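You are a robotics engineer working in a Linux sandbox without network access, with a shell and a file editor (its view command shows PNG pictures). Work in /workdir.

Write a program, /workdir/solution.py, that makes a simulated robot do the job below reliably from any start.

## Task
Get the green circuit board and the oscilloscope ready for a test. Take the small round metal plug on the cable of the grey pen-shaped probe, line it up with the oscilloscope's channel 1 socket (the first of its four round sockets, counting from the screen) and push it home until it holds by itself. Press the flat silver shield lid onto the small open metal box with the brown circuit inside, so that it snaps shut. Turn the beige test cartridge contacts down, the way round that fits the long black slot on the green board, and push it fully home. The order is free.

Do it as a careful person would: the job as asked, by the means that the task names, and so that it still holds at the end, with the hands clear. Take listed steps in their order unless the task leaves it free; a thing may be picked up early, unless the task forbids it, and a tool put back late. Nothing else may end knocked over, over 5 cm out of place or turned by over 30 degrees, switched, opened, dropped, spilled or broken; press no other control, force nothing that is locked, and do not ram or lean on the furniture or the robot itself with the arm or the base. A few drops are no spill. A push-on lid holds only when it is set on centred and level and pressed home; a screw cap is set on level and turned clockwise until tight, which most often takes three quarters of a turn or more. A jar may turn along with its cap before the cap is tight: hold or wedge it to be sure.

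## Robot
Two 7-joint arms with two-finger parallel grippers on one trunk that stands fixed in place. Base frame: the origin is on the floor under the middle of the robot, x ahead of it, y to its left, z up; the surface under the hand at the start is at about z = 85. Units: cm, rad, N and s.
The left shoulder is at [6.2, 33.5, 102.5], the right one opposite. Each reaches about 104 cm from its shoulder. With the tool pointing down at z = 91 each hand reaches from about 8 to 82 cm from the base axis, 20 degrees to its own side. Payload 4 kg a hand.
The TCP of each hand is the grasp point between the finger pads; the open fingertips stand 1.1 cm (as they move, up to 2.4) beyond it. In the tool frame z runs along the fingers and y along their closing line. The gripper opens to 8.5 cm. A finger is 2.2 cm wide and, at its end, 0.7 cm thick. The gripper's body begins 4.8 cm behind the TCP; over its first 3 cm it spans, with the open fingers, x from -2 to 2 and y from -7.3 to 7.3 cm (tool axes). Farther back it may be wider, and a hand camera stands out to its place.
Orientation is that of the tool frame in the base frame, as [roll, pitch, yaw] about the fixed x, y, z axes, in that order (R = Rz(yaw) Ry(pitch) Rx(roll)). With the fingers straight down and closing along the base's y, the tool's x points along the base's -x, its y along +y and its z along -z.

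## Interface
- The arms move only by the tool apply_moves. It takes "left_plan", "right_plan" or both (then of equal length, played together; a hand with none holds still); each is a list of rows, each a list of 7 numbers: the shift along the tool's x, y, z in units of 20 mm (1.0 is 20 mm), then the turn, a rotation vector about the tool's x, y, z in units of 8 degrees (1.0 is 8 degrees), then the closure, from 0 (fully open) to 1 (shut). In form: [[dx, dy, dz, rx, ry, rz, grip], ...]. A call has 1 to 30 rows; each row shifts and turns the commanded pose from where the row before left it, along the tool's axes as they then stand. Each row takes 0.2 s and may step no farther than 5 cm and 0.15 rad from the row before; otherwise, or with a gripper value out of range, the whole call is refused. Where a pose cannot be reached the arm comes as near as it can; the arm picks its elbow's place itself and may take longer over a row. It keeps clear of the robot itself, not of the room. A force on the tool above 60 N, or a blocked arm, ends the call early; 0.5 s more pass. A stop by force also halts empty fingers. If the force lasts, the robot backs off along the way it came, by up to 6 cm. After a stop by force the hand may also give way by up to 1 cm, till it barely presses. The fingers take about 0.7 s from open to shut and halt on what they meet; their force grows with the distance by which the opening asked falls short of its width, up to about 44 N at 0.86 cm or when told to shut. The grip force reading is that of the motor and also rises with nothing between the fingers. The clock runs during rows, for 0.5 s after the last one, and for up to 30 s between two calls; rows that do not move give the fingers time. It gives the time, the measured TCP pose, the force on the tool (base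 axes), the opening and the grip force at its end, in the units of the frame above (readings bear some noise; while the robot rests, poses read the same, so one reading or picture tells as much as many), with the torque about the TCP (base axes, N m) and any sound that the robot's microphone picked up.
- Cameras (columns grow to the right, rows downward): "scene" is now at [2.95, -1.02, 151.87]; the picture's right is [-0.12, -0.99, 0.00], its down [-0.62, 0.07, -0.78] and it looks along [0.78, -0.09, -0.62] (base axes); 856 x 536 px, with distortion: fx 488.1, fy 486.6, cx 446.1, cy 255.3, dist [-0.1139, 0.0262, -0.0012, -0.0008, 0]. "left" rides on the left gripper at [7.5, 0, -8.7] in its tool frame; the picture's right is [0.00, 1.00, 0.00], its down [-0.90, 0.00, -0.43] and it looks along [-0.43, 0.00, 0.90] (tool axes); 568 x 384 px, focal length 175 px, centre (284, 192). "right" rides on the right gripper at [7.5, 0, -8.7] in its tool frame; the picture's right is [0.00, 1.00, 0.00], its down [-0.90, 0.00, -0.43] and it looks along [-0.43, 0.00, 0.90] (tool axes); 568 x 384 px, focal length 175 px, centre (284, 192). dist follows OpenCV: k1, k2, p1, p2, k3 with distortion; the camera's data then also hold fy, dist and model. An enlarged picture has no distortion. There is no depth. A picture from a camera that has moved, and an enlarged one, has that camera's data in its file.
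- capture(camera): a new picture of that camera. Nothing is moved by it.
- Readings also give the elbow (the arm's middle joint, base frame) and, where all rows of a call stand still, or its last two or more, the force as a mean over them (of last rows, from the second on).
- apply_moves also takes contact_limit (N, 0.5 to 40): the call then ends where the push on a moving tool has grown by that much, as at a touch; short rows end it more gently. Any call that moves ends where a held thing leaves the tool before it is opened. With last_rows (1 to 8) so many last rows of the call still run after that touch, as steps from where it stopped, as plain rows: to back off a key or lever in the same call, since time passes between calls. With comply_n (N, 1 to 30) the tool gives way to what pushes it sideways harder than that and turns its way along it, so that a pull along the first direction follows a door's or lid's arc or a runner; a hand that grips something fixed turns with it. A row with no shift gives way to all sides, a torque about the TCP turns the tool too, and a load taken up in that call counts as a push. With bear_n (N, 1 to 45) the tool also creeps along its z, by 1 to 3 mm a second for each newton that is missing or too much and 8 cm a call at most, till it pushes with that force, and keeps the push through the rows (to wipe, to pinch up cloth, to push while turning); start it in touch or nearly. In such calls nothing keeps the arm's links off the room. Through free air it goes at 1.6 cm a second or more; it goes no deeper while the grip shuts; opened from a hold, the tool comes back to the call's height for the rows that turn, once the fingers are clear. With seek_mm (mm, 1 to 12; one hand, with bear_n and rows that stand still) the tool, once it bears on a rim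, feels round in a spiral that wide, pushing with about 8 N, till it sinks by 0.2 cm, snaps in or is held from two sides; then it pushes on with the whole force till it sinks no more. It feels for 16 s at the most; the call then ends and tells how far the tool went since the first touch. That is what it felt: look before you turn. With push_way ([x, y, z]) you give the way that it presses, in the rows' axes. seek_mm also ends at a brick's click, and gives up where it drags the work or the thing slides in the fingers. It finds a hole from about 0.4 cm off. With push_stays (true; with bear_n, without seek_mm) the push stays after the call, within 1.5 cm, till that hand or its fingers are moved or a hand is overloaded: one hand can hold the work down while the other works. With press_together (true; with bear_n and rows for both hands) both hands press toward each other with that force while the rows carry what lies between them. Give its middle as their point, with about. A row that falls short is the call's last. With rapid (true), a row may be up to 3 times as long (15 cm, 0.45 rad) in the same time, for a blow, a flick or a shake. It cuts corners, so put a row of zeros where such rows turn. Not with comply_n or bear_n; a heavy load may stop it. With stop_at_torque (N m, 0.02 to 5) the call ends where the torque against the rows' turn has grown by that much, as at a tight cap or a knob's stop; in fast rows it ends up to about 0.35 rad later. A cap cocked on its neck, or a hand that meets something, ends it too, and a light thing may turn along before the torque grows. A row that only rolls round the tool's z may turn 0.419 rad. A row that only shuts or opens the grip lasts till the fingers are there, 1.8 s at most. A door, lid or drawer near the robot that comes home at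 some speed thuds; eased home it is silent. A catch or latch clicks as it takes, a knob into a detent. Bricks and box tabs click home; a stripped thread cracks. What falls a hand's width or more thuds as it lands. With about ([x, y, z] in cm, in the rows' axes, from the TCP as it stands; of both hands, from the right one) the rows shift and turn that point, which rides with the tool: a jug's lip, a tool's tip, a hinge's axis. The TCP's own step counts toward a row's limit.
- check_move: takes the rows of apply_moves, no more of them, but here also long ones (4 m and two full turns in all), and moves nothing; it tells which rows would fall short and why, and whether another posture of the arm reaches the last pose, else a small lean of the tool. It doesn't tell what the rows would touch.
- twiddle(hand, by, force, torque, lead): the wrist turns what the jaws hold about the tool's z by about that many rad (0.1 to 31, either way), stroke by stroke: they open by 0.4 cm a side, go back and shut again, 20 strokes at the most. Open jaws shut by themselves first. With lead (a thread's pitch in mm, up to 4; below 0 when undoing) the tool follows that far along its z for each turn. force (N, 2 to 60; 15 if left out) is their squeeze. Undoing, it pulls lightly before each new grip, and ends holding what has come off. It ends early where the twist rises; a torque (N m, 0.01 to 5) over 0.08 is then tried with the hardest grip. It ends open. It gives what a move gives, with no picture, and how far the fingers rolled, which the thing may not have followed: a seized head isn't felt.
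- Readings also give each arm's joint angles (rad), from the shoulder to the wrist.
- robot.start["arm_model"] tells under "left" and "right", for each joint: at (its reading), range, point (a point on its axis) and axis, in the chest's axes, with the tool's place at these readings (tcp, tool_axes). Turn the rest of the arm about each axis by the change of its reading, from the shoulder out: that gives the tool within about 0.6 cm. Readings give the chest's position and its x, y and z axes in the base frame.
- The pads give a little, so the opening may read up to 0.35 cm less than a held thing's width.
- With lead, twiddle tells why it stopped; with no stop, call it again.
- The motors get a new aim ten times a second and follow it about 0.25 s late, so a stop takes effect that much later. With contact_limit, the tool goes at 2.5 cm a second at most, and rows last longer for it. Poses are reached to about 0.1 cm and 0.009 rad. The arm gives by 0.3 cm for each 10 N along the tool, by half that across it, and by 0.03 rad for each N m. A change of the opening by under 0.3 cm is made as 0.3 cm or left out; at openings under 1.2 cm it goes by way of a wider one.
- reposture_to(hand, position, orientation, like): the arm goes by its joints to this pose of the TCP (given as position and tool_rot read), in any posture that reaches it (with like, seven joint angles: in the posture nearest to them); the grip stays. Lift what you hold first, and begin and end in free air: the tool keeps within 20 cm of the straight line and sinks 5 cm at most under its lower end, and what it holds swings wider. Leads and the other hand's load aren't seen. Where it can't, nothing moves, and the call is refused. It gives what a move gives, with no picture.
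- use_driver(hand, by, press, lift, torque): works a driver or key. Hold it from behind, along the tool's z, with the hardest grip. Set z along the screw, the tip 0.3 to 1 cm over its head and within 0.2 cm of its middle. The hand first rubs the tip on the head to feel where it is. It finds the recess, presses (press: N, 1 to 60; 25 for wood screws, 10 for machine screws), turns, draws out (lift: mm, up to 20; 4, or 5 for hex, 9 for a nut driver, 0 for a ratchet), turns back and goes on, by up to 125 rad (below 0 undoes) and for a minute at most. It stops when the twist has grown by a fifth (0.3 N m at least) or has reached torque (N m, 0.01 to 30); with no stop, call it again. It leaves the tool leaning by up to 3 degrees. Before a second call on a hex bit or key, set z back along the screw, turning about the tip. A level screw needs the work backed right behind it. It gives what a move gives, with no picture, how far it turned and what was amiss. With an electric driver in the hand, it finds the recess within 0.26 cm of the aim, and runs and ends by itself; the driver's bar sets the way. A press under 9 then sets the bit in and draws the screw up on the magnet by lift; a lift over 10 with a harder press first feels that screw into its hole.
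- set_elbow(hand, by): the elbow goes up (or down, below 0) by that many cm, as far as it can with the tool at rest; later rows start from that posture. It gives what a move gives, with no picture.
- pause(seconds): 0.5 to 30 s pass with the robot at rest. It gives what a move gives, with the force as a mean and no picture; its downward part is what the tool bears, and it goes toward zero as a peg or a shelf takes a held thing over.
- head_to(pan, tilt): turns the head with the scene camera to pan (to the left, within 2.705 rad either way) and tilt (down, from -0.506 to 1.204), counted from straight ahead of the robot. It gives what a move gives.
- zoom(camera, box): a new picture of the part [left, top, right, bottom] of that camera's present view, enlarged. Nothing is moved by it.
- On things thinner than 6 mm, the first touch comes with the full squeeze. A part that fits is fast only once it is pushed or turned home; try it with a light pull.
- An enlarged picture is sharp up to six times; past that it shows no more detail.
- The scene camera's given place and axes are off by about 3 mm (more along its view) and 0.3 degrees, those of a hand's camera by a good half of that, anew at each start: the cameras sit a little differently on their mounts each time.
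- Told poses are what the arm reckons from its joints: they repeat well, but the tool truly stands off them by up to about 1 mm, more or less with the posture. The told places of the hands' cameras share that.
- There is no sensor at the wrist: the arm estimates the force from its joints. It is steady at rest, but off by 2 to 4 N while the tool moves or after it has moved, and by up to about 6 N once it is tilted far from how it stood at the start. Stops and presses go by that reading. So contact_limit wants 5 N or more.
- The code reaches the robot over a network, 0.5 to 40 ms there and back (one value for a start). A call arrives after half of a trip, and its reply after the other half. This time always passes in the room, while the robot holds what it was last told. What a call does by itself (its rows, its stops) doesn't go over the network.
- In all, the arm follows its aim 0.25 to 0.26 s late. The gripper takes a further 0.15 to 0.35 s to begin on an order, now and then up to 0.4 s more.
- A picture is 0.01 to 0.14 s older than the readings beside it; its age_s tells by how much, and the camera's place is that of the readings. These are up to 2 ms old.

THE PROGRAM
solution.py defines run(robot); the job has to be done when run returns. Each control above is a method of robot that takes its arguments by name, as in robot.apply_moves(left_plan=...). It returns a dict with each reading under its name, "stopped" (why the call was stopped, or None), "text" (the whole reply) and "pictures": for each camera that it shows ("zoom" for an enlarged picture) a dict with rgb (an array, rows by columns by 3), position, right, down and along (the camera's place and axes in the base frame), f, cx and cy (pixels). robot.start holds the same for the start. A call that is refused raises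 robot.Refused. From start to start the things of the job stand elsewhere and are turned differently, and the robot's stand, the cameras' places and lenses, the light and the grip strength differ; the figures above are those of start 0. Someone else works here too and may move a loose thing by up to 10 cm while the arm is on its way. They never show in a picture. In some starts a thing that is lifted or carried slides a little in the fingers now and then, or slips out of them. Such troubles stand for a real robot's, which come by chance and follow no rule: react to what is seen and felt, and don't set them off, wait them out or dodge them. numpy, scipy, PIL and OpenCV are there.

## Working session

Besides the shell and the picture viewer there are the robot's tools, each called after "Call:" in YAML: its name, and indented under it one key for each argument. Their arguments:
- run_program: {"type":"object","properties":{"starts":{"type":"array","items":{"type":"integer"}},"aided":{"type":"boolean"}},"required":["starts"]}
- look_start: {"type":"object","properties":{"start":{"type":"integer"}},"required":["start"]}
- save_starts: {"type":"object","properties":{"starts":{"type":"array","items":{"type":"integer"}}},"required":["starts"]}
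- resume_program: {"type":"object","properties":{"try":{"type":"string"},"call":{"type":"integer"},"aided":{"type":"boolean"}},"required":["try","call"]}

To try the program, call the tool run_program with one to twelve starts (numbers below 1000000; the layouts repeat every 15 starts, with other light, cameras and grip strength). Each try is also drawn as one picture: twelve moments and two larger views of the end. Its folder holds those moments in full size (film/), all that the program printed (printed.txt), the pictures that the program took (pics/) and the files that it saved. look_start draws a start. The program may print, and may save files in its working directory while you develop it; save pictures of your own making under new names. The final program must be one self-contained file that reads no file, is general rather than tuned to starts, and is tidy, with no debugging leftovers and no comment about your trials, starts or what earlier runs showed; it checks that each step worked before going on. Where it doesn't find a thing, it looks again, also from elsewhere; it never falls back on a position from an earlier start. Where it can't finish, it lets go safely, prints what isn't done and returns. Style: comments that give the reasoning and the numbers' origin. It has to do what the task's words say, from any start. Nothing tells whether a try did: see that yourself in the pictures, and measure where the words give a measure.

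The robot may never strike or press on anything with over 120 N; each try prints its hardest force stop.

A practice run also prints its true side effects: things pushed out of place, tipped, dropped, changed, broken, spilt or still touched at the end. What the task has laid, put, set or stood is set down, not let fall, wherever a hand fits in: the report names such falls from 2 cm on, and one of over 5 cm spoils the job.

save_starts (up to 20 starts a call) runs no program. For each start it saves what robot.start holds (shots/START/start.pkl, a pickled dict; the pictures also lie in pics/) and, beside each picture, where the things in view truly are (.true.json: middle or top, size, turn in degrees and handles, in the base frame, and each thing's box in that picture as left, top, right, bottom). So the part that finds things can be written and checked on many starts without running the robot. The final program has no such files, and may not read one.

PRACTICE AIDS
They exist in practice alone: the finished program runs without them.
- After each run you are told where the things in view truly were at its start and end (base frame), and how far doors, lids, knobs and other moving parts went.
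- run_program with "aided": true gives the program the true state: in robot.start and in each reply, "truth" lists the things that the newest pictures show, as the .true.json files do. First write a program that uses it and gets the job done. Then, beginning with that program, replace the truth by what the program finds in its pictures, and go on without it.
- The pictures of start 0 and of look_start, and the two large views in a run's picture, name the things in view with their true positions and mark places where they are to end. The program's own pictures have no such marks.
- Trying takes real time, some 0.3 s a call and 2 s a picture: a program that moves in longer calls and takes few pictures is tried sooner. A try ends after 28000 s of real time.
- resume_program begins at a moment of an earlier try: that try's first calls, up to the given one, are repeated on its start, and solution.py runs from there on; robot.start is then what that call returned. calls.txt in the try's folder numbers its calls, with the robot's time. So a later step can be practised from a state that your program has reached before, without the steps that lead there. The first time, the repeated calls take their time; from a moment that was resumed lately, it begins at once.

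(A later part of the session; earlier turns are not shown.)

View /workdir/view/boxmove.png

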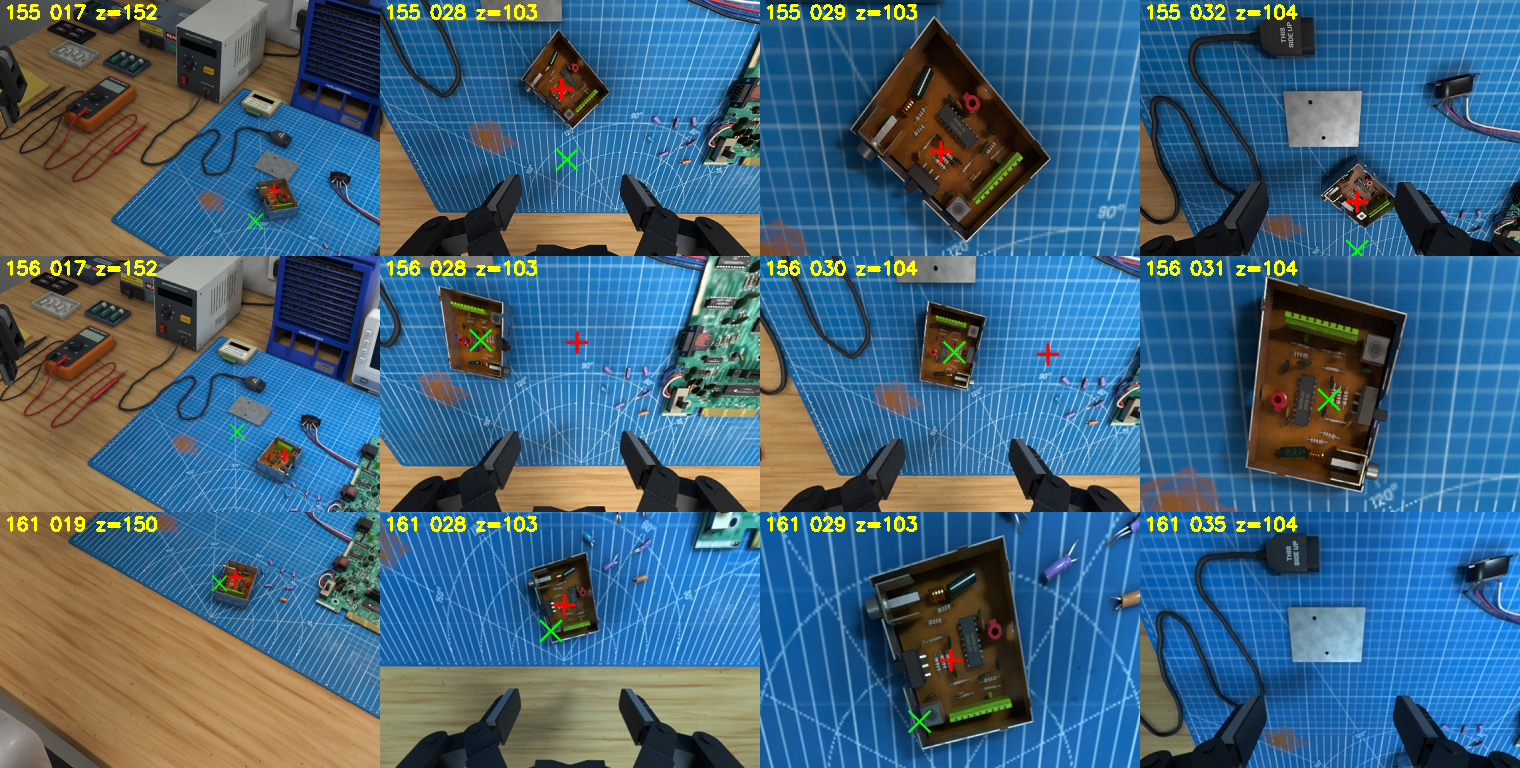

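Call:
run_program:
  starts: [165,166,167,168,169,170,171,172,173,174,175,176]

```text
start 165: the program ran to its end; ended at 232 s after 155 calls; force stops 0; side effects: none; picture: runs/052_start165/film.png
truly, at the start (base frame, cm): probe plug middle [71.3, -54.0, 85.7], turned -90.0 degrees; oscilloscope middle [96.7, 7.8, 94.3], turned -90.0 degrees; modulator box middle [64.5, 37.0, 86.4], turned -173.0 degrees; circuit board middle [57.8, 4.2, 86.3], turned -84.0 degrees; scrap tin middle [48.5, -14.0, 87.0], turned -90.0 degrees; reset button middle [48.4, -4.1, 86.7], slid to -0.0 (shut 0.0, open 0.2); board power switch middle [47.0, 10.9, 87.3], slid to 0.0 (shut 0.0, open 0.5)
truly, at the end (base frame, cm): probe plug middle [88.8, 5.9, 88.3], turned -90.0 degrees; oscilloscope middle [96.8, 7.8, 94.3], turned -89.0 degrees; modulator box middle [64.5, 37.0, 86.4], turned -173.0 degrees; circuit board middle [57.8, 4.2, 86.3], turned -84.0 degrees; frequency button middle [91.1, 22.0, 98.4], slid to -0.0 (shut 0.0, open 0.2); peak volts button middle [91.1, 22.0, 96.4], slid to -0.0 (shut 0.0, open 0.2); trace up button middle [91.1, 22.0, 94.4], slid to -0.0 (shut 0.0, open 0.2); auto button middle [91.3, -2.3, 99.2], slid to -0.0 (shut 0.0, open 0.2); volts knob middle [90.7, 1.1, 94.0], turned to 0.0 degrees (shut 0.0, open 270.0); run stop button middle [91.4, -5.7, 99.2], slid to -0.0 (shut 0.0, open 0.2); timebase knob middle [90.8, -2.7, 94.0], turned to 0.0 degrees (shut 0.0, open 270.0); test cartridge middle [51.4, 2.7, 89.9], turned -84.0 degrees; spent carbon filter middle [95.3, 34.2, 102.4], turned -90.0 degrees; trigger level knob middle [90.8, -6.2, 94.0], turned to 135.0 degrees (shut 0.0, open 270.0); wire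 middle [61.7, 18.6, 85.4]; wire middle [61.1, 18.7, 85.6]
truly, parts that move: reset button slides from 0 (shut) to 2 (open) mm: -0 at the start, -0 to -0 on the way, -0 at the end; board power switch slides from 0 (shut) to 5 (open) mm: 0 at the start, 0 to 0 on the way, -0 at the end; channel switch slides from 0 (shut) to 4 (open) mm: -0 at the start, -0 to -0 on the way, 0 at the end; output button slides from 0 (shut) to 2 (open) mm: -0 at the start, -0 to -0 on the way, -0 at the end; voltage dial turns from 0 (shut) to 270 (open) degrees: 0 at the start, 0 to 0 on the way, 0 at the end; extractor switch turns from 0 (shut) to 24 (open) degrees: -0 at the start, -0 to -0 on the way, -0 at the end; frequency button slides from 0 (shut) to 2 (open) mm: -0 at the start, -0 to -0 on the way, -0 at the end; oscilloscope power button slides from 0 (shut) to 2 (open) mm: -0 at the start, -0 to -0 on the way, -0 at the end
All three steps are done.

start 166: the program ran to its end; ended at 228 s after 158 calls; force stops 0; side effects: none; picture: runs/052_start166/film.png
truly, at the start (base frame, cm): probe plug middle [71.3, -54.0, 85.7], turned -90.0 degrees; oscilloscope middle [96.7, 7.8, 94.3], turned -90.0 degrees; modulator box middle [52.3, 31.7, 86.4], turned 60.0 degrees; circuit board middle [66.7, 5.6, 86.3], turned -90.0 degrees; scrap tin middle [48.5, -14.0, 87.0], turned -90.0 degrees; board power switch middle [56.6, 13.3, 87.3], slid to 0.0 (shut 0.0, open 0.5)
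truly, at the end (base frame, cm): probe plug middle [88.8, 5.8, 88.3], turned -90.0 degrees; oscilloscope middle [96.9, 7.8, 94.3], turned -89.0 degrees; modulator box middle [52.3, 31.7, 86.4], turned 60.0 degrees; circuit board middle [66.7, 5.6, 86.3], turned -90.0 degrees; frequency button middle [91.1, 22.0, 98.4], slid to -0.0 (shut 0.0, open 0.2); peak volts button middle [91.1, 22.0, 96.4], slid to -0.0 (shut 0.0, open 0.2); test cartridge middle [60.2, 4.8, 89.9], turned -90.0 degrees; auto button middle [91.5, -2.3, 99.2], slid to -0.0 (shut 0.0, open 0.2); volts knob middle [90.8, 1.1, 94.0], turned to 0.0 degrees (shut 0.0, open 270.0); run stop button middle [91.5, -5.7, 99.2], slid to -0.0 (shut 0.0, open 0.2); timebase knob middle [90.9, -2.7, 94.0], turned to 0.0 degrees (shut 0.0, open 270.0); oscilloscope power button middle [91.2, 20.6, 88.0], slid to -0.0 (shut 0.0, open 0.2); wire middle [72.0, 19.5, 85.4]; board power switch middle [56.7, 13.3, 87.3], slid to 0.0 (shut 0.0, open 0.5); wire middle [71.4, 19.7, 85.4]; wire middle [71.6, 20.0, 85.4]
truly, parts that move: board power switch slides from 0 (shut) to 5 (open) mm: 0 at the start, 0 to 0 on the way, 0 at the end; reset button slides from 0 (shut) to 2 (open) mm: -0 at the start, -0 to -0 on the way, -0 at the end; channel switch slides from 0 (shut) to 4 (open) mm: 0 at the start, 0 to 0 on the way, 0 at the end; output button slides from 0 (shut) to 2 (open) mm: -0 at the start, -0 to -0 on the way, -0 at the end; oscilloscope power button slides from 0 (shut) to 2 (open) mm: -0 at the start, -0 to -0 on the way, -0 at the end; voltage dial turns from 0 (shut) to 270 (open) degrees: 0 at the start, 0 to 0 on the way, 0 at the end; extractor switch turns from 0 (shut) to 24 (open) degrees: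 -0 at the start, -0 to -0 on the way, -0 at the end; volts knob turns from 0 (shut) to 270 (open) degrees: 0 at the start, 0 to 0 on the way, 0 at the end
All three steps are done.

start 167: the program ran to its end; ended at 222 s after 158 calls; force stops 0; side effects: none; picture: runs/052_start167/film.png
truly, at the start (base frame, cm): probe plug middle [71.3, -59.0, 85.7], turned -90.0 degrees; oscilloscope middle [96.7, 2.8, 94.3], turned -90.0 degrees; modulator box middle [63.5, 29.4, 86.4], turned -178.0 degrees; circuit board middle [66.7, 0.6, 86.3], turned -90.0 degrees; scrap tin middle [48.5, -19.0, 87.0], turned -90.0 degrees; board power switch middle [56.6, 8.3, 87.3], slid to 0.0 (shut 0.0, open 0.5)
truly, at the end (base frame, cm): probe plug middle [88.8, 0.8, 88.3], turned -90.0 degrees; oscilloscope middle [96.8, 2.8, 94.3], turned -89.0 degrees; modulator box middle [63.5, 29.4, 86.4], turned -178.0 degrees; circuit board middle [66.7, 0.6, 86.3], turned -90.0 degrees; frequency button middle [91.1, 17.0, 98.4], slid to -0.0 (shut 0.0, open 0.2); peak volts button middle [91.1, 17.0, 96.4], slid to -0.0 (shut 0.0, open 0.2); test cartridge middle [60.2, -0.2, 89.9], turned -90.0 degrees; trace up button middle [91.1, 17.0, 94.4], slid to -0.0 (shut 0.0, open 0.2); auto button middle [91.4, -7.3, 99.2], slid to -0.0 (shut 0.0, open 0.2); volts knob middle [90.7, -3.9, 94.0], turned to 0.0 degrees (shut 0.0, open 270.0); trace down button middle [91.1, 17.0, 92.4], slid to -0.0 (shut 0.0, open 0.2); run stop button middle [91.4, -10.7, 99.2], slid to -0.0 (shut 0.0, open 0.2); timebase knob middle [90.8, -7.7, 94.0], turned to 0.0 degrees (shut 0.0, open 270.0); oscilloscope power button middle [91.2, 15.6, 88.0], slid to -0.0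 (shut 0.0, open 0.2); board power switch middle [56.6, 8.3, 87.3], slid to 0.0 (shut 0.0, open 0.5); wire middle [72.0, 14.5, 85.4]
truly, parts that move: board power switch slides from 0 (shut) to 5 (open) mm: 0 at the start, 0 to 0 on the way, 0 at the end; reset button slides from 0 (shut) to 2 (open) mm: -0 at the start, -0 to -0 on the way, -0 at the end; channel switch slides from 0 (shut) to 4 (open) mm: 0 at the start, 0 to 0 on the way, 0 at the end; output button slides from 0 (shut) to 2 (open) mm: -0 at the start, -0 to -0 on the way, -0 at the end; oscilloscope power button slides from 0 (shut) to 2 (open) mm: -0 at the start, -0 to -0 on the way, -0 at the end; voltage dial turns from 0 (shut) to 270 (open) degrees: 0 at the start, 0 to 0 on the way, 0 at the end; extractor switch turns from 0 (shut) to 24 (open) degrees: -0 at the start, -0 to -0 on the way, -0 at the end; timebase knob turns from 0 (shut) to 270 (open) degrees: 0 at the start, 0 to 0 on the way, 0 at the end
All three steps are done.

start 168: the program ran to its end; ended at 239 s after 159 calls; force stops 0; side effects: none; picture: runs/052_start168/film.png
truly, at the start (base frame, cm): probe plug middle [71.3, -54.0, 85.7], turned -90.0 degrees; oscilloscope middle [96.7, 7.8, 94.3], turned -90.0 degrees; modulator box middle [48.9, 9.5, 86.4], turned 100.0 degrees; circuit board middle [66.7, 5.6, 86.3], turned -90.0 degrees; scrap tin middle [48.5, -14.0, 87.0], turned -90.0 degrees
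truly, at the end (base frame, cm): probe plug middle [88.8, 5.8, 88.3], turned -90.0 degrees; oscilloscope middle [96.9, 7.8, 94.3], turned -89.0 degrees; modulator box middle [48.9, 9.5, 86.4], turned 100.0 degrees; circuit board middle [66.7, 5.6, 86.3], turned -90.0 degrees; frequency button middle [91.1, 22.0, 98.4], slid to -0.0 (shut 0.0, open 0.2); peak volts button middle [91.1, 22.0, 96.4], slid to -0.0 (shut 0.0, open 0.2); test cartridge middle [60.2, 4.8, 89.9], turned -90.0 degrees; trace up button middle [91.1, 22.0, 94.4], slid to -0.0 (shut 0.0, open 0.2); auto button middle [91.4, -2.3, 99.2], slid to -0.0 (shut 0.0, open 0.2); volts knob middle [90.8, 1.1, 94.0], turned to 0.0 degrees (shut 0.0, open 270.0); run stop button middle [91.5, -5.7, 99.2], slid to -0.0 (shut 0.0, open 0.2); timebase knob middle [90.9, -2.7, 94.0], turned to 0.0 degrees (shut 0.0, open 270.0); board power switch middle [56.7, 13.3, 87.3], slid to 0.0 (shut 0.0, open 0.5); wire middle [72.0, 19.5, 85.4]; wire middle [71.4, 19.7, 85.4]; wire middle [71.6, 19.9, 85.4]
truly, parts that move: channel switch slides from 0 (shut) to 4 (open) mm: 0 at the start, 0 to 0 on the way, 0 at the end; board power switch slides from 0 (shut) to 5 (open) mm: 0 at the start, 0 to 0 on the way, 0 at the end; reset button slides from 0 (shut) to 2 (open) mm: -0 at the start, -0 to -0 on the way, -0 at the end; output button slides from 0 (shut) to 2 (open) mm: -0 at the start, -0 to -0 on the way, -0 at the end; voltage dial turns from 0 (shut) to 270 (open) degrees: 0 at the start, 0 to 0 on the way, 0 at the end; extractor switch turns from 0 (shut) to 24 (open) degrees: -0 at the start, -0 to -0 on the way, -0 at the end; auto button slides from 0 (shut) to 2 (open) mm: -0 at the start, -0 to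 -0 on the way, -0 at the end; volts knob turns from 0 (shut) to 270 (open) degrees: 0 at the start, 0 to 0 on the way, 0 at the end
All three steps are done.

start 169: the program ran to its end; ended at 239 s after 162 calls; force stops 0; side effects: none; picture: runs/052_start169/film.png
truly, at the start (base frame, cm): probe plug middle [71.3, -54.0, 85.7], turned -90.0 degrees; oscilloscope middle [96.7, 7.8, 94.3], turned -90.0 degrees; modulator box middle [47.4, 6.1, 86.4], turned 178.0 degrees; circuit board middle [75.7, 7.9, 86.3], turned 6.0 degrees; scrap tin middle [48.5, -14.0, 87.0], turned -90.0 degrees; power connector middle [54.7, 14.6, 86.2], turned -161.0 degrees
truly, at the end (base frame, cm): probe plug middle [88.9, 5.9, 88.3], turned -90.0 degrees; oscilloscope middle [96.9, 7.9, 94.3], turned -89.0 degrees; modulator box middle [47.4, 6.1, 86.4], turned 178.0 degrees; circuit board middle [75.6, 5.2, 86.3], turned 6.0 degrees; frequency button middle [91.1, 22.0, 98.4], slid to -0.0 (shut 0.0, open 0.2); peak volts button middle [91.1, 22.0, 96.4], slid to -0.0 (shut 0.0, open 0.2); test cartridge middle [77.0, -1.4, 89.9], turned 6.0 degrees; trace up button middle [91.1, 22.0, 94.4], slid to -0.0 (shut 0.0, open 0.2); auto button middle [91.5, -2.3, 99.2], slid to -0.0 (shut 0.0, open 0.2); volts knob middle [90.9, 1.1, 94.0], turned to 0.0 degrees (shut 0.0, open 270.0); board power switch middle [68.9, -5.6, 87.3], slid to 0.0 (shut 0.0, open 0.5); run stop button middle [91.5, -5.7, 99.2], slid to -0.0 (shut 0.0, open 0.2); wire middle [61.5, 9.9, 85.4]; wire middle [61.5, 10.6, 85.4]; timebase knob middle [90.9, -2.7, 94.0], turned to 0.0 degrees (shut 0.0, open 270.0); wire middle [61.2, 10.1, 85.4]
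truly, parts that move: channel switch slides from 0 (shut) to 4 (open) mm: -0 at the start, -0 to -0 on the way, 0 at the end; output button slides from 0 (shut) to 2 (open) mm: -0 at the start, -0 to -0 on the way, -0 at the end; extractor switch turns from 0 (shut) to 24 (open) degrees: -0 at the start, -0 to -0 on the way, -0 at the end; oscilloscope power button slides from 0 (shut) to 2 (open) mm: -0 at the start, -0 to -0 on the way, -0 at the end; voltage dial turns from 0 (shut) to 270 (open) degrees: 0 at the start, 0 to 0 on the way, 0 at the end; volts knob turns from 0 (shut) to 270 (open) degrees: 0 at the start, 0 to 0 on the way, 0 at the end; timebase knob turns from 0 (shut) to 270 (open) degrees: 0 at the start, 0 to 0 on the way, 0 at the end; auto button slides from 0 (shut) to 2 (open) mm: -0 at the start, -0 to -0 on the way, -0 at the end
All three steps are done.

start 170: the program ran to its end; ended at 251 s after 181 calls; force stops 0; side effects: none; picture: runs/052_start170/film.png
truly, at the start (base frame, cm): probe plug middle [71.3, -59.0, 85.7], turned -90.0 degrees; oscilloscope middle [96.7, 2.8, 94.3], turned -90.0 degrees; modulator box middle [64.0, 28.6, 86.4], turned 46.0 degrees; circuit board middle [66.7, 0.6, 86.3], turned -90.0 degrees; scrap tin middle [48.5, -19.0, 87.0], turned -90.0 degrees
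truly, at the end (base frame, cm): probe plug middle [88.8, 0.8, 88.3], turned -90.0 degrees; oscilloscope middle [96.9, 2.8, 94.3], turned -89.0 degrees; modulator box middle [64.0, 28.6, 86.4], turned 46.0 degrees; circuit board middle [66.7, 0.6, 86.3], turned -90.0 degrees; frequency button middle [91.1, 17.0, 98.4], slid to -0.0 (shut 0.0, open 0.2); peak volts button middle [91.1, 17.0, 96.4], slid to -0.0 (shut 0.0, open 0.2); trace up button middle [91.1, 17.0, 94.4], slid to -0.0 (shut 0.0, open 0.2); test cartridge middle [60.2, -0.2, 89.9], turned -90.0 degrees; auto button middle [91.4, -7.3, 99.2], slid to -0.0 (shut 0.0, open 0.2); trace down button middle [91.1, 17.0, 92.4], slid to -0.0 (shut 0.0, open 0.2); volts knob middle [90.8, -3.9, 94.0], turned to 0.0 degrees (shut 0.0, open 270.0); run stop button middle [91.5, -10.7, 99.2], slid to -0.0 (shut 0.0, open 0.2); timebase knob middle [90.9, -7.7, 94.0], turned to 0.0 degrees (shut 0.0, open 270.0); oscilloscope power button middle [91.2, 15.6, 88.0], slid to -0.0 (shut 0.0, open 0.2); wire middle [72.0, 14.5, 85.4]; wire middle [71.4, 14.7, 85.4]
truly, parts that move: reset button slides from 0 (shut) to 2 (open) mm: -0 at the start, -0 to -0 on the way, -0 at the end; channel switch slides from 0 (shut) to 4 (open) mm: 0 at the start, 0 to 0 on the way, 0 at the end; board power switch slides from 0 (shut) to 5 (open) mm: 0 at the start, 0 to 0 on the way, 0 at the end; output button slides from 0 (shut) to 2 (open) mm: -0 at the start, -0 to -0 on the way, -0 at the end; oscilloscope power button slides from 0 (shut) to 2 (open) mm: -0 at the start, -0 to -0 on the way, -0 at the end; voltage dial turns from 0 (shut) to 270 (open) degrees: 0 at the start, 0 to 0 on the way, 0 at the end; extractor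 switch turns from 0 (shut) to 24 (open) degrees: -0 at the start, -0 to -0 on the way, -0 at the end; volts knob turns from 0 (shut) to 270 (open) degrees: 0 at the start, 0 to 0 on the way, 0 at the end
Trouble: the plug did not snap home.
All three steps are done.

start 171: the program ran to its end; ended at 264 s after 177 calls; force stops 0; side effects: none; picture: runs/052_start171/film.png
truly, at the start (base frame, cm): probe plug middle [71.3, -54.0, 85.7], turned -90.0 degrees; oscilloscope middle [96.7, 7.8, 94.3], turned -90.0 degrees; modulator box middle [63.5, 26.3, 86.4], turned 177.0 degrees; circuit board middle [66.7, 5.6, 86.3], turned -90.0 degrees; scrap tin middle [48.5, -14.0, 87.0], turned -90.0 degrees; board power switch middle [56.6, 13.3, 87.3], slid to 0.0 (shut 0.0, open 0.5)
truly, at the end (base frame, cm): probe plug middle [88.7, 5.9, 88.4], turned -91.0 degrees; oscilloscope middle [96.9, 7.9, 94.3], turned -89.0 degrees; modulator box middle [63.5, 26.3, 86.4], turned 177.0 degrees; circuit board middle [66.7, 5.6, 86.3], turned -90.0 degrees; frequency button middle [91.1, 22.0, 98.4], slid to -0.0 (shut 0.0, open 0.2); peak volts button middle [91.1, 22.0, 96.4], slid to -0.0 (shut 0.0, open 0.2); trace up button middle [91.1, 22.0, 94.4], slid to -0.0 (shut 0.0, open 0.2); auto button middle [91.4, -2.3, 99.2], slid to -0.0 (shut 0.0, open 0.2); test cartridge middle [60.2, 4.8, 89.9], turned -90.0 degrees; volts knob middle [90.8, 1.1, 94.0], turned to -0.0 degrees (shut 0.0, open 270.0); trace down button middle [91.1, 22.0, 92.4], slid to -0.0 (shut 0.0, open 0.2); run stop button middle [91.5, -5.7, 99.2], slid to -0.0 (shut 0.0, open 0.2); timebase knob middle [90.9, -2.7, 94.0], turned to 0.0 degrees (shut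 0.0, open 270.0); oscilloscope power button middle [91.1, 20.6, 88.0], slid to -0.0 (shut 0.0, open 0.2); wire middle [72.0, 19.5, 85.4]; wire middle [71.4, 19.7, 85.4]
truly, parts that move: board power switch slides from 0 (shut) to 5 (open) mm: 0 at the start, 0 to 0 on the way, 0 at the end; reset button slides from 0 (shut) to 2 (open) mm: -0 at the start, -0 to -0 on the way, -0 at the end; channel switch slides from 0 (shut) to 4 (open) mm: 0 at the start, 0 to 0 on the way, 0 at the end; output button slides from 0 (shut) to 2 (open) mm: -0 at the start, -0 to -0 on the way, -0 at the end; voltage dial turns from 0 (shut) to 270 (open) degrees: 0 at the start, 0 to 0 on the way, 0 at the end; extractor switch turns from 0 (shut) to 24 (open) degrees: -0 at the start, -0 to -0 on the way, -0 at the end; timebase knob turns from 0 (shut) to 270 (open) degrees: 0 at the start, 0 to 0 on the way, 0 at the end; trigger level knob turns from 0 (shut) to 270 (open) degrees: 135 at the start, 135 to 135 on the way, 135 at the end
Trouble: stopped in row 7 (left hand): the held thing left the tool; the commanded pose is now the measured one.
All three steps are done.

start 172: the program ran to its end; ended at 256 s after 184 calls; force stops 0; side effects: none; picture: runs/052_start172/film.png
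truly, at the start (base frame, cm): probe plug middle [71.3, -54.0, 85.7], turned -90.0 degrees; oscilloscope middle [96.7, 7.8, 94.3], turned -90.0 degrees; modulator box middle [51.4, 37.1, 86.4], turned -51.0 degrees; circuit board middle [66.7, 5.6, 86.3], turned -90.0 degrees; scrap tin middle [48.5, -14.0, 87.0], turned -90.0 degrees
truly, at the end (base frame, cm): probe plug middle [88.8, 5.9, 88.3], turned -91.0 degrees; oscilloscope middle [96.8, 7.8, 94.3], turned -90.0 degrees; modulator box middle [51.5, 37.1, 86.4], turned -51.0 degrees; circuit board middle [66.7, 5.6, 86.3], turned -90.0 degrees; frequency button middle [91.1, 22.0, 98.4], slid to -0.0 (shut 0.0, open 0.2); peak volts button middle [91.1, 22.0, 96.4], slid to -0.0 (shut 0.0, open 0.2); trace up button middle [91.1, 22.0, 94.4], slid to -0.0 (shut 0.0, open 0.2); auto button middle [91.3, -2.3, 99.2], slid to -0.0 (shut 0.0, open 0.2); test cartridge middle [60.2, 4.8, 89.9], turned -90.0 degrees; volts knob middle [90.7, 1.1, 94.0], turned to 0.0 degrees (shut 0.0, open 270.0); trace down button middle [91.1, 22.0, 92.4], slid to -0.0 (shut 0.0, open 0.2); run stop button middle [91.3, -5.7, 99.2], slid to -0.0 (shut 0.0, open 0.2); timebase knob middle [90.7, -2.7, 94.0], turned to 0.0 degrees (shut 0.0, open 270.0); oscilloscope power button middle [91.1, 20.6, 88.0], slid to -0.0 (shut 0.0, open 0.2); trigger level knob middle [90.7, -6.2, 94.0], turned to 135.0 degrees (shut 0.0, open 270.0); wire middle [72.0, 19.5, 85.4]
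truly, parts that move: reset button slides from 0 (shut) to 2 (open) mm: -0 at the start, -0 to -0 on the way, -0 at the end; board power switch slides from 0 (shut) to 5 (open) mm: 0 at the start, 0 to 0 on the way, 0 at the end; channel switch slides from 0 (shut) to 4 (open) mm: 0 at the start, 0 to 0 on the way, 0 at the end; output button slides from 0 (shut) to 2 (open) mm: -0 at the start, -0 to -0 on the way, -0 at the end; voltage dial turns from 0 (shut) to 270 (open) degrees: 0 at the start, 0 to 0 on the way, 0 at the end; extractor switch turns from 0 (shut) to 24 (open) degrees: -0 at the start, -0 to -0 on the way, -0 at the end; timebase knob turns from 0 (shut) to 270 (open) degrees: 0 at the start, 0 to 0 on the way, 0 at the end; volts knob turns from 0 (shut) to 270 (open) degrees: 0 at the start, 0 to 0 on the way, 0 at the end
Trouble: the plug did not snap home.
All three steps are done.

start 173: the program ran to its end; ended at 226 s after 158 calls; force stops 0; side effects: none; picture: runs/052_start173/film.png
truly, at the start (base frame, cm): probe plug middle [71.3, -64.0, 85.7], turned -90.0 degrees; oscilloscope middle [96.6, -2.2, 94.3], turned -90.0 degrees; modulator box middle [47.7, 23.2, 86.4], turned 67.0 degrees; circuit board middle [66.7, -4.4, 86.3], turned -90.0 degrees; scrap tin middle [48.5, -24.0, 87.0], turned -90.0 degrees
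truly, at the end (base frame, cm): probe plug middle [88.7, -4.1, 88.3], turned -90.0 degrees; oscilloscope middle [96.8, -2.2, 94.3], turned -89.0 degrees; modulator box middle [47.8, 23.2, 86.4], turned 67.0 degrees; circuit board middle [66.7, -4.4, 86.3], turned -90.0 degrees; frequency button middle [91.1, 12.0, 98.4], slid to -0.0 (shut 0.0, open 0.2); peak volts button middle [91.1, 12.0, 96.4], slid to -0.0 (shut 0.0, open 0.2); test cartridge middle [60.2, -5.2, 89.9], turned -90.0 degrees; trace up button middle [91.1, 12.0, 94.4], slid to -0.0 (shut 0.0, open 0.2); auto button middle [91.4, -12.3, 99.2], slid to -0.0 (shut 0.0, open 0.2); trace down button middle [91.1, 12.0, 92.4], slid to -0.0 (shut 0.0, open 0.2); volts knob middle [90.8, -8.9, 94.0], turned to 0.0 degrees (shut 0.0, open 270.0); run stop button middle [91.4, -15.7, 99.2], slid to -0.0 (shut 0.0, open 0.2); timebase knob middle [90.8, -12.7, 94.0], turned to 0.0 degrees (shut 0.0, open 270.0); oscilloscope power button middle [91.1, 10.6, 88.0], slid to -0.0 (shut 0.0, open 0.2); board power switch middle [56.6, 3.3, 87.3], slid to 0.0 (shut 0.0, open 0.5); wire middle [72.0, 9.5, 85.4]
truly, parts that move: channel switch slides from 0 (shut) to 4 (open) mm: 0 at the start, 0 to 0 on the way, 0 at the end; reset button slides from 0 (shut) to 2 (open) mm: -0 at the start, -0 to -0 on the way, -0 at the end; board power switch slides from 0 (shut) to 5 (open) mm: 0 at the start, 0 to 0 on the way, 0 at the end; voltage dial turns from 0 (shut) to 270 (open) degrees: 0 at the start, 0 to 0 on the way, 0 at the end; extractor switch turns from 0 (shut) to 24 (open) degrees: -0 at the start, -0 to -0 on the way, -0 at the end; output button slides from 0 (shut) to 2 (open) mm: -0 at the start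, -0 to -0 on the way, -0 at the end; power supply switch turns from 0 (shut) to 24 (open) degrees: -0 at the start, -0 to -0 on the way, -0 at the end; volts knob turns from 0 (shut) to 270 (open) degrees: 0 at the start, 0 to 0 on the way, 0 at the end
All three steps are done.

start 174: the program ran to its end; ended at 244 s after 158 calls; force stops 0; side effects: none; picture: runs/052_start174/film.png
truly, at the start (base frame, cm): probe plug middle [71.3, -54.0, 85.7], turned -90.0 degrees; oscilloscope middle [96.7, 7.8, 94.3], turned -90.0 degrees; modulator box middle [65.1, 37.3, 86.4], turned -142.0 degrees; circuit board middle [66.7, 5.6, 86.3], turned -90.0 degrees; scrap tin middle [48.5, -14.0, 87.0], turned -90.0 degrees; board power switch middle [56.6, 13.3, 87.3], slid to 0.0 (shut 0.0, open 0.5)
truly, at the end (base frame, cm): probe plug middle [88.7, 5.8, 88.4], turned -90.0 degrees; oscilloscope middle [96.8, 7.8, 94.3], turned -89.0 degrees; modulator box middle [65.1, 37.3, 86.4], turned -142.0 degrees; circuit board middle [66.7, 5.6, 86.3], turned -90.0 degrees; frequency button middle [91.1, 22.0, 98.4], slid to -0.0 (shut 0.0, open 0.2); peak volts button middle [91.1, 22.0, 96.4], slid to -0.0 (shut 0.0, open 0.2); test cartridge middle [60.2, 4.8, 89.9], turned -90.0 degrees; trace up button middle [91.1, 22.0, 94.4], slid to -0.0 (shut 0.0, open 0.2); auto button middle [91.4, -2.3, 99.2], slid to -0.0 (shut 0.0, open 0.2); volts knob middle [90.8, 1.0, 94.0], turned to 0.0 degrees (shut 0.0, open 270.0); run stop button middle [91.4, -5.7, 99.2], slid to -0.0 (shut 0.0, open 0.2); timebase knob middle [90.8, -2.8, 94.0], turned to 0.0 degrees (shut 0.0, open 270.0); oscilloscope power button middle [91.1, 20.6, 88.0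], slid to -0.0 (shut 0.0, open 0.2); board power switch middle [56.7, 13.3, 87.3], slid to 0.0 (shut 0.0, open 0.5); wire middle [72.0, 19.5, 85.4]; wire middle [71.4, 19.7, 85.4]
truly, parts that move: board power switch slides from 0 (shut) to 5 (open) mm: 0 at the start, 0 to 0 on the way, 0 at the end; channel switch slides from 0 (shut) to 4 (open) mm: 0 at the start, 0 to 0 on the way, 0 at the end; output button slides from 0 (shut) to 2 (open) mm: -0 at the start, -0 to -0 on the way, -0 at the end; voltage dial turns from 0 (shut) to 270 (open) degrees: 0 at the start, 0 to 0 on the way, 0 at the end; extractor switch turns from 0 (shut) to 24 (open) degrees: -0 at the start, -0 to -0 on the way, -0 at the end; power supply switch turns from 0 (shut) to 24 (open) degrees: -0 at the start, -0 to -0 on the way, -0 at the end; reset button slides from 0 (shut) to 2 (open) mm: -0 at the start, -0 to -0 on the way, -0 at the end; auto button slides from 0 (shut) to 2 (open) mm: -0 at the start, -0 to -0 on the way, -0 at the end
All three steps are done.

start 175: the program ran to its end; ended at 223 s after 162 calls; force stops 0; side effects: none; picture: runs/052_start175/film.png
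truly, at the start (base frame, cm): probe plug middle [71.3, -49.0, 85.7], turned -90.0 degrees; oscilloscope middle [96.6, 12.8, 94.3], turned -90.0 degrees; modulator box middle [63.7, 36.0, 86.4], turned 104.0 degrees; circuit board middle [66.7, 10.6, 86.3], turned -90.0 degrees; scrap tin middle [48.5, -9.0, 87.0], turned -90.0 degrees
truly, at the end (base frame, cm): probe plug middle [88.7, 10.9, 88.3], turned -90.0 degrees; oscilloscope middle [96.9, 12.9, 94.3], turned -89.0 degrees; modulator box middle [63.8, 36.0, 86.4], turned 104.0 degrees; circuit board middle [66.7, 10.6, 86.3], turned -90.0 degrees; frequency button middle [91.1, 27.0, 98.4], slid to -0.0 (shut 0.0, open 0.2); peak volts button middle [91.1, 27.0, 96.4], slid to -0.0 (shut 0.0, open 0.2); test cartridge middle [60.2, 9.8, 89.9], turned -90.0 degrees; auto button middle [91.4, 2.7, 99.2], slid to -0.0 (shut 0.0, open 0.2); volts knob middle [90.8, 6.1, 94.0], turned to 0.0 degrees (shut 0.0, open 270.0); run stop button middle [91.4, -0.7, 99.2], slid to -0.0 (shut 0.0, open 0.2); timebase knob middle [90.8, 2.3, 94.0], turned to 0.0 degrees (shut 0.0, open 270.0); board power switch middle [56.7, 18.4, 87.3], slid to 0.0 (shut 0.0, open 0.5); wire middle [72.0, 24.6, 85.4]; wire middle [71.4, 24.7, 85.4]; wire middle [71.6, 25.0, 85.4]; wire middle [71.3, 25.7, 85.4]
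truly, parts that move: reset button slides from 0 (shut) to 2 (open) mm: -0 at the start, -0 to -0 on the way, -0 at the end; board power switch slides from 0 (shut) to 5 (open) mm: 0 at the start, 0 to 0 on the way, 0 at the end; channel switch slides from 0 (shut) to 4 (open) mm: 0 at the start, 0 to 0 on the way, 0 at the end; output button slides from 0 (shut) to 2 (open) mm: -0 at the start, -0 to -0 on the way, -0 at the end; voltage dial turns from 0 (shut) to 270 (open) degrees: 0 at the start, 0 to 0 on the way, 0 at the end; extractor switch turns from 0 (shut) to 24 (open) degrees: -0 at the start, -0 to -0 on the way, -0 at the end; power supply switch turns from 0 (shut) to 24 (open) degrees: -0 at the start, -0 to -0 on the way, -0 at the end; timebase knob turns from 0 (shut) to 270 (open) degrees: 0 at the start, 0 to 0 on the way, 0 at the end
All three steps are done.

start 176: the program ran to its end; ended at 254 s after 165 calls; force stops 0; side effects: none; picture: runs/052_start176/film.png
truly, at the start (base frame, cm): probe plug middle [71.3, -49.0, 85.7], turned -90.0 degrees; oscilloscope middle [96.6, 12.8, 94.3], turned -90.0 degrees; modulator box middle [52.2, 29.8, 86.4], turned 14.0 degrees; circuit board middle [69.8, 8.7, 86.3], turned -89.0 degrees; scrap tin middle [48.5, -9.0, 87.0], turned -90.0 degrees
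truly, at the end (base frame, cm): probe plug middle [88.7, 10.9, 88.3], turned -91.0 degrees; oscilloscope middle [96.8, 12.8, 94.3], turned -89.0 degrees; modulator box middle [54.5, 38.7, 86.4], turned 14.0 degrees; circuit board middle [69.8, 8.7, 86.3], turned -89.0 degrees; frequency button middle [91.1, 27.0, 98.4], slid to -0.0 (shut 0.0, open 0.2); peak volts button middle [91.1, 27.0, 96.4], slid to -0.0 (shut 0.0, open 0.2); auto button middle [91.3, 2.7, 99.2], slid to -0.0 (shut 0.0, open 0.2); volts knob middle [90.7, 6.1, 94.0], turned to -0.0 degrees (shut 0.0, open 270.0); board power switch middle [59.6, 16.2, 87.3], slid to 0.0 (shut 0.0, open 0.5); run stop button middle [91.4, -0.7, 99.2], slid to -0.0 (shut 0.0, open 0.2); timebase knob middle [90.8, 2.3, 94.0], turned to -0.0 degrees (shut 0.0, open 270.0); wire middle [74.2, 22.9, 85.4]; wire middle [74.9, 22.7, 85.4]; wire middle [74.5, 23.1, 85.4]; wire middle [74.2, 23.9, 85.4]; pulled capacitor middle [60.0, 22.5, 85.5], turned -154.0 degrees
truly, parts that move: reset button slides from 0 (shut) to 2 (open) mm: -0 at the start, -0 to -0 on the way, -0 at the end; board power switch slides from 0 (shut) to 5 (open) mm: 0 at the start, 0 to 0 on the way, 0 at the end; channel switch slides from 0 (shut) to 4 (open) mm: 0 at the start, 0 to 0 on the way, 0 at the end; output button slides from 0 (shut) to 2 (open) mm: -0 at the start, -0 to -0 on the way, -0 at the end; voltage dial turns from 0 (shut) to 270 (open) degrees: 0 at the start, 0 to 0 on the way, 0 at the end; extractor switch turns from 0 (shut) to 24 (open) degrees: -0 at the start, -0 to -0 on the way, -0 at the end; timebase knob turns from 0 (shut) to 270 (open) degrees: 0 at the start, 0 to 0 on the way, -0 at the end; trigger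 level knob turns from 0 (shut) to 270 (open) degrees: 135 at the start, 135 to 135 on the way, 135 at the end
All three steps are done.
```

```bash
cd /workdir && python3 dev/ends.py 052 && ls runs/052_start176/film
```

```text
00_0s.png
01_22s.png
02_39s.png
03_56s.png
04_73s.png
05_91s.png
06_103s.png
07_124s.png
08_152s.png
09_179s.png
10_212s.png
11_254s.png
```

View /workdir/view/m.png

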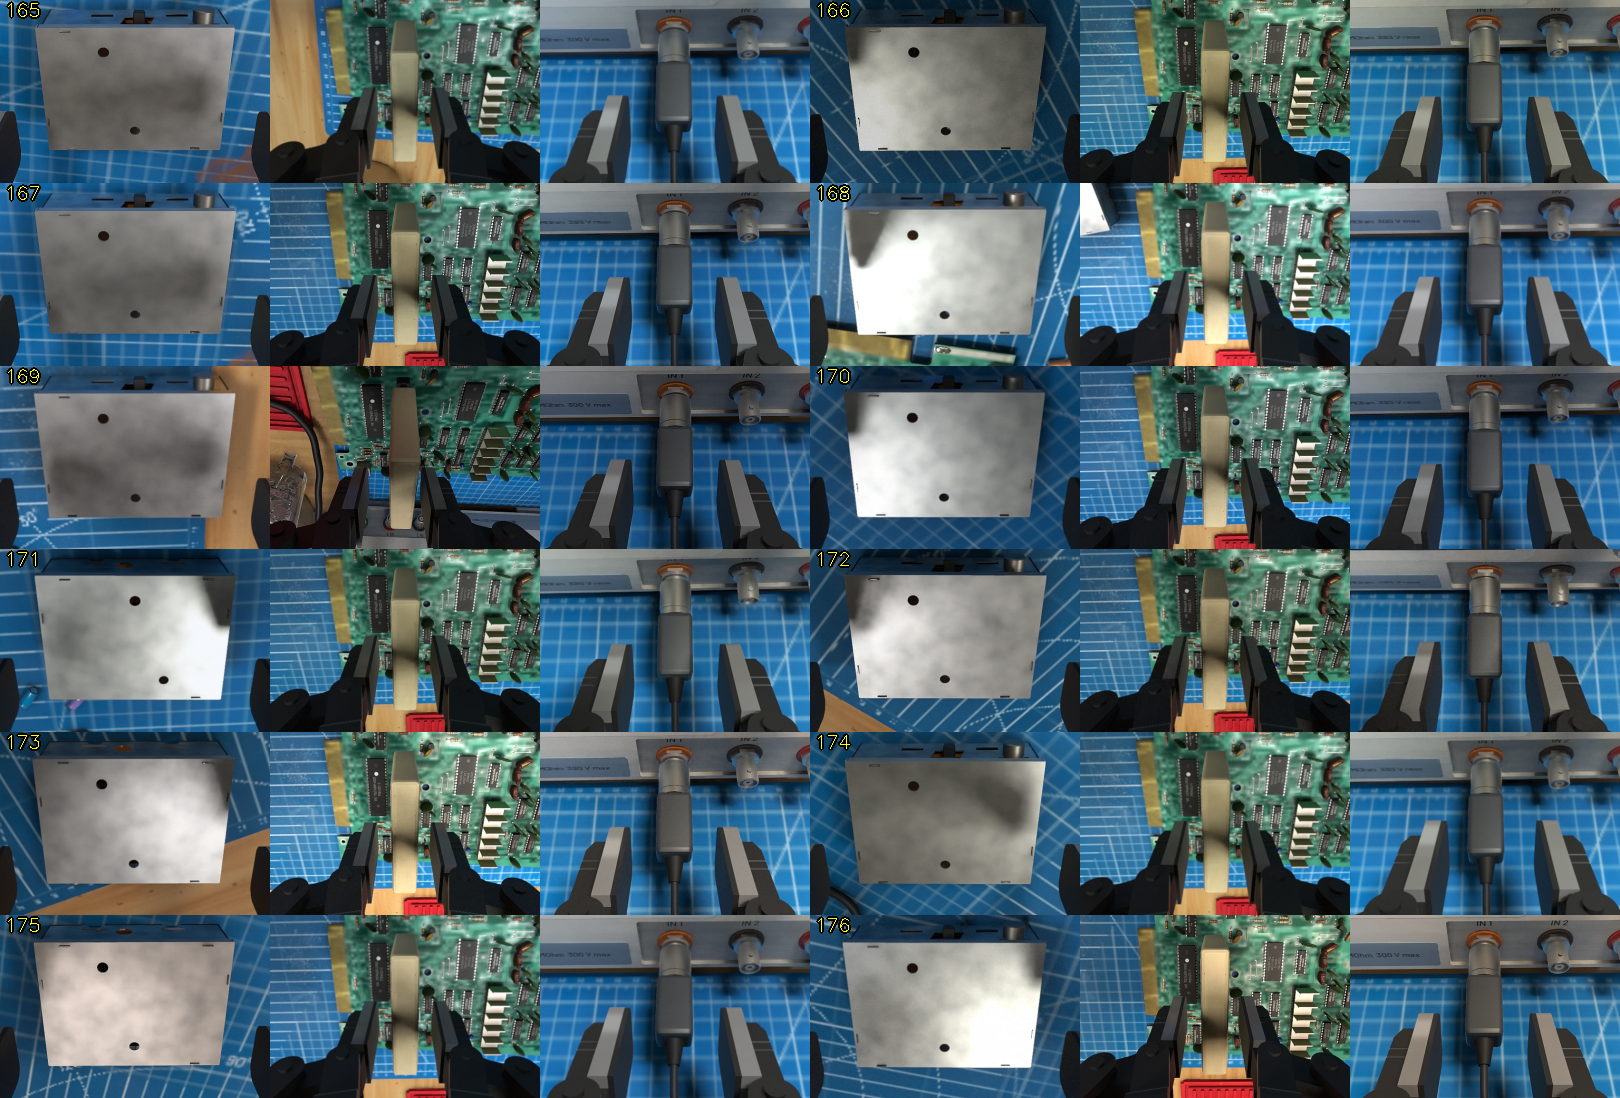

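View /workdir/runs/052_start176/film.png

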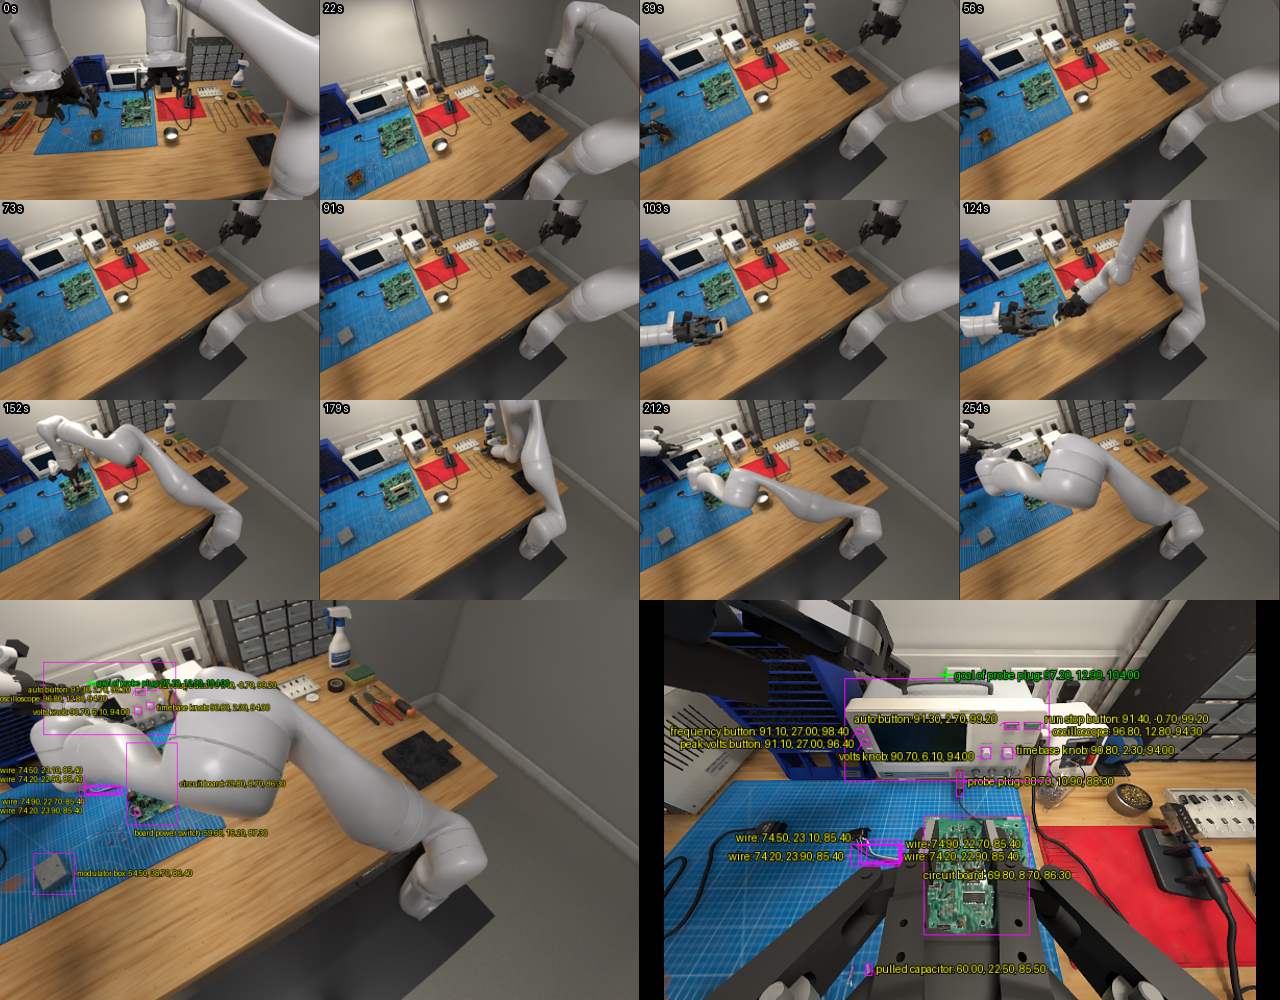

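```bash
cd /workdir && ls runs/052_start170 && tail -62 runs/052_start170/calls.txt | cut -c1-230
```

```text
calls.txt
film
film.png
pics
printed.txt
solution.py
120 174.0 s apply_moves
121 175.7 s apply_moves
122 176.8 s apply_moves
123 176.8 s zoom
124 177.3 s zoom
125 178.9 s apply_moves
126 182.7 s reposture_to
127 186.2 s apply_moves
128 187.9 s apply_moves
129 190.3 s apply_moves
130 191.7 s apply_moves
131 193.8 s apply_moves
132 193.8 s zoom
133 195.0 s apply_moves
134 195.0 s zoom
135 196.8 s apply_moves
136 197.9 s apply_moves
137 199.0 s apply_moves
138 200.2 s apply_moves
139 201.1 s apply_moves
140 201.1 s zoom
141 202.6 s apply_moves
142 203.7 s apply_moves
143 204.8 s apply_moves
144 205.9 s apply_moves
145 207.4 s apply_moves
146 208.9 s apply_moves
147 210.4 s apply_moves
148 212.3 s apply_moves
149 213.6 s apply_moves
150 213.6 s zoom
151 214.1 s zoom
152 214.9 s apply_moves
153 216.4 s apply_moves
154 218.2 s apply_moves
155 220.9 s apply_moves
156 222.2 s apply_moves
157 224.2 s apply_moves
158 224.3 s zoom
159 225.5 s apply_moves
160 225.5 s zoom
161 227.0 s apply_moves
162 228.1 s apply_moves
163 229.0 s apply_moves
164 230.3 s apply_moves
165 231.7 s apply_moves
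166 232.8 s apply_moves
167 232.8 s zoom
168 233.9 s apply_moves
169 235.2 s apply_moves
170 236.5 s apply_moves
171 237.6 s apply_moves
172 238.9 s apply_moves
173 240.2 s apply_moves
174 240.3 s zoom
175 241.9 s apply_moves
176 243.4 s apply_moves
177 244.9 s apply_moves
178 245.8 s apply_moves
179 247.1 s apply_moves
180 249.2 s apply_moves
181 250.5 s apply_moves
```

```bash
cd /workdir && for d in runs/047_start* runs/051_start* runs/052_start*; do echo -n "$d seeks: "; grep -c seek_mm $d/calls.txt; done | awk '{printf "%s=%s ", $1, $3} END {print ""}' | sed 's#runs/##g'
```

```text
047_start141=0 047_start142=0 047_start143=0 047_start144=0 047_start145=0 047_start146=0 047_start147=0 047_start148=0 047_start149=0 047_start150=0 047_start151=0 047_start152=0 051_start153=0 051_start154=0 051_start155=0 051_start156=0 051_start157=0 051_start158=0 051_start159=0 051_start160=0 051_start161=0 051_start162=0 051_start163=0 051_start164=0 052_start165=0 052_start166=0 052_start167=0 052_start168=0 052_start169=0 052_start170=0 052_start171=0 052_start172=0 052_start173=0 052_start174=0 052_start175=0 052_start176=0 
```

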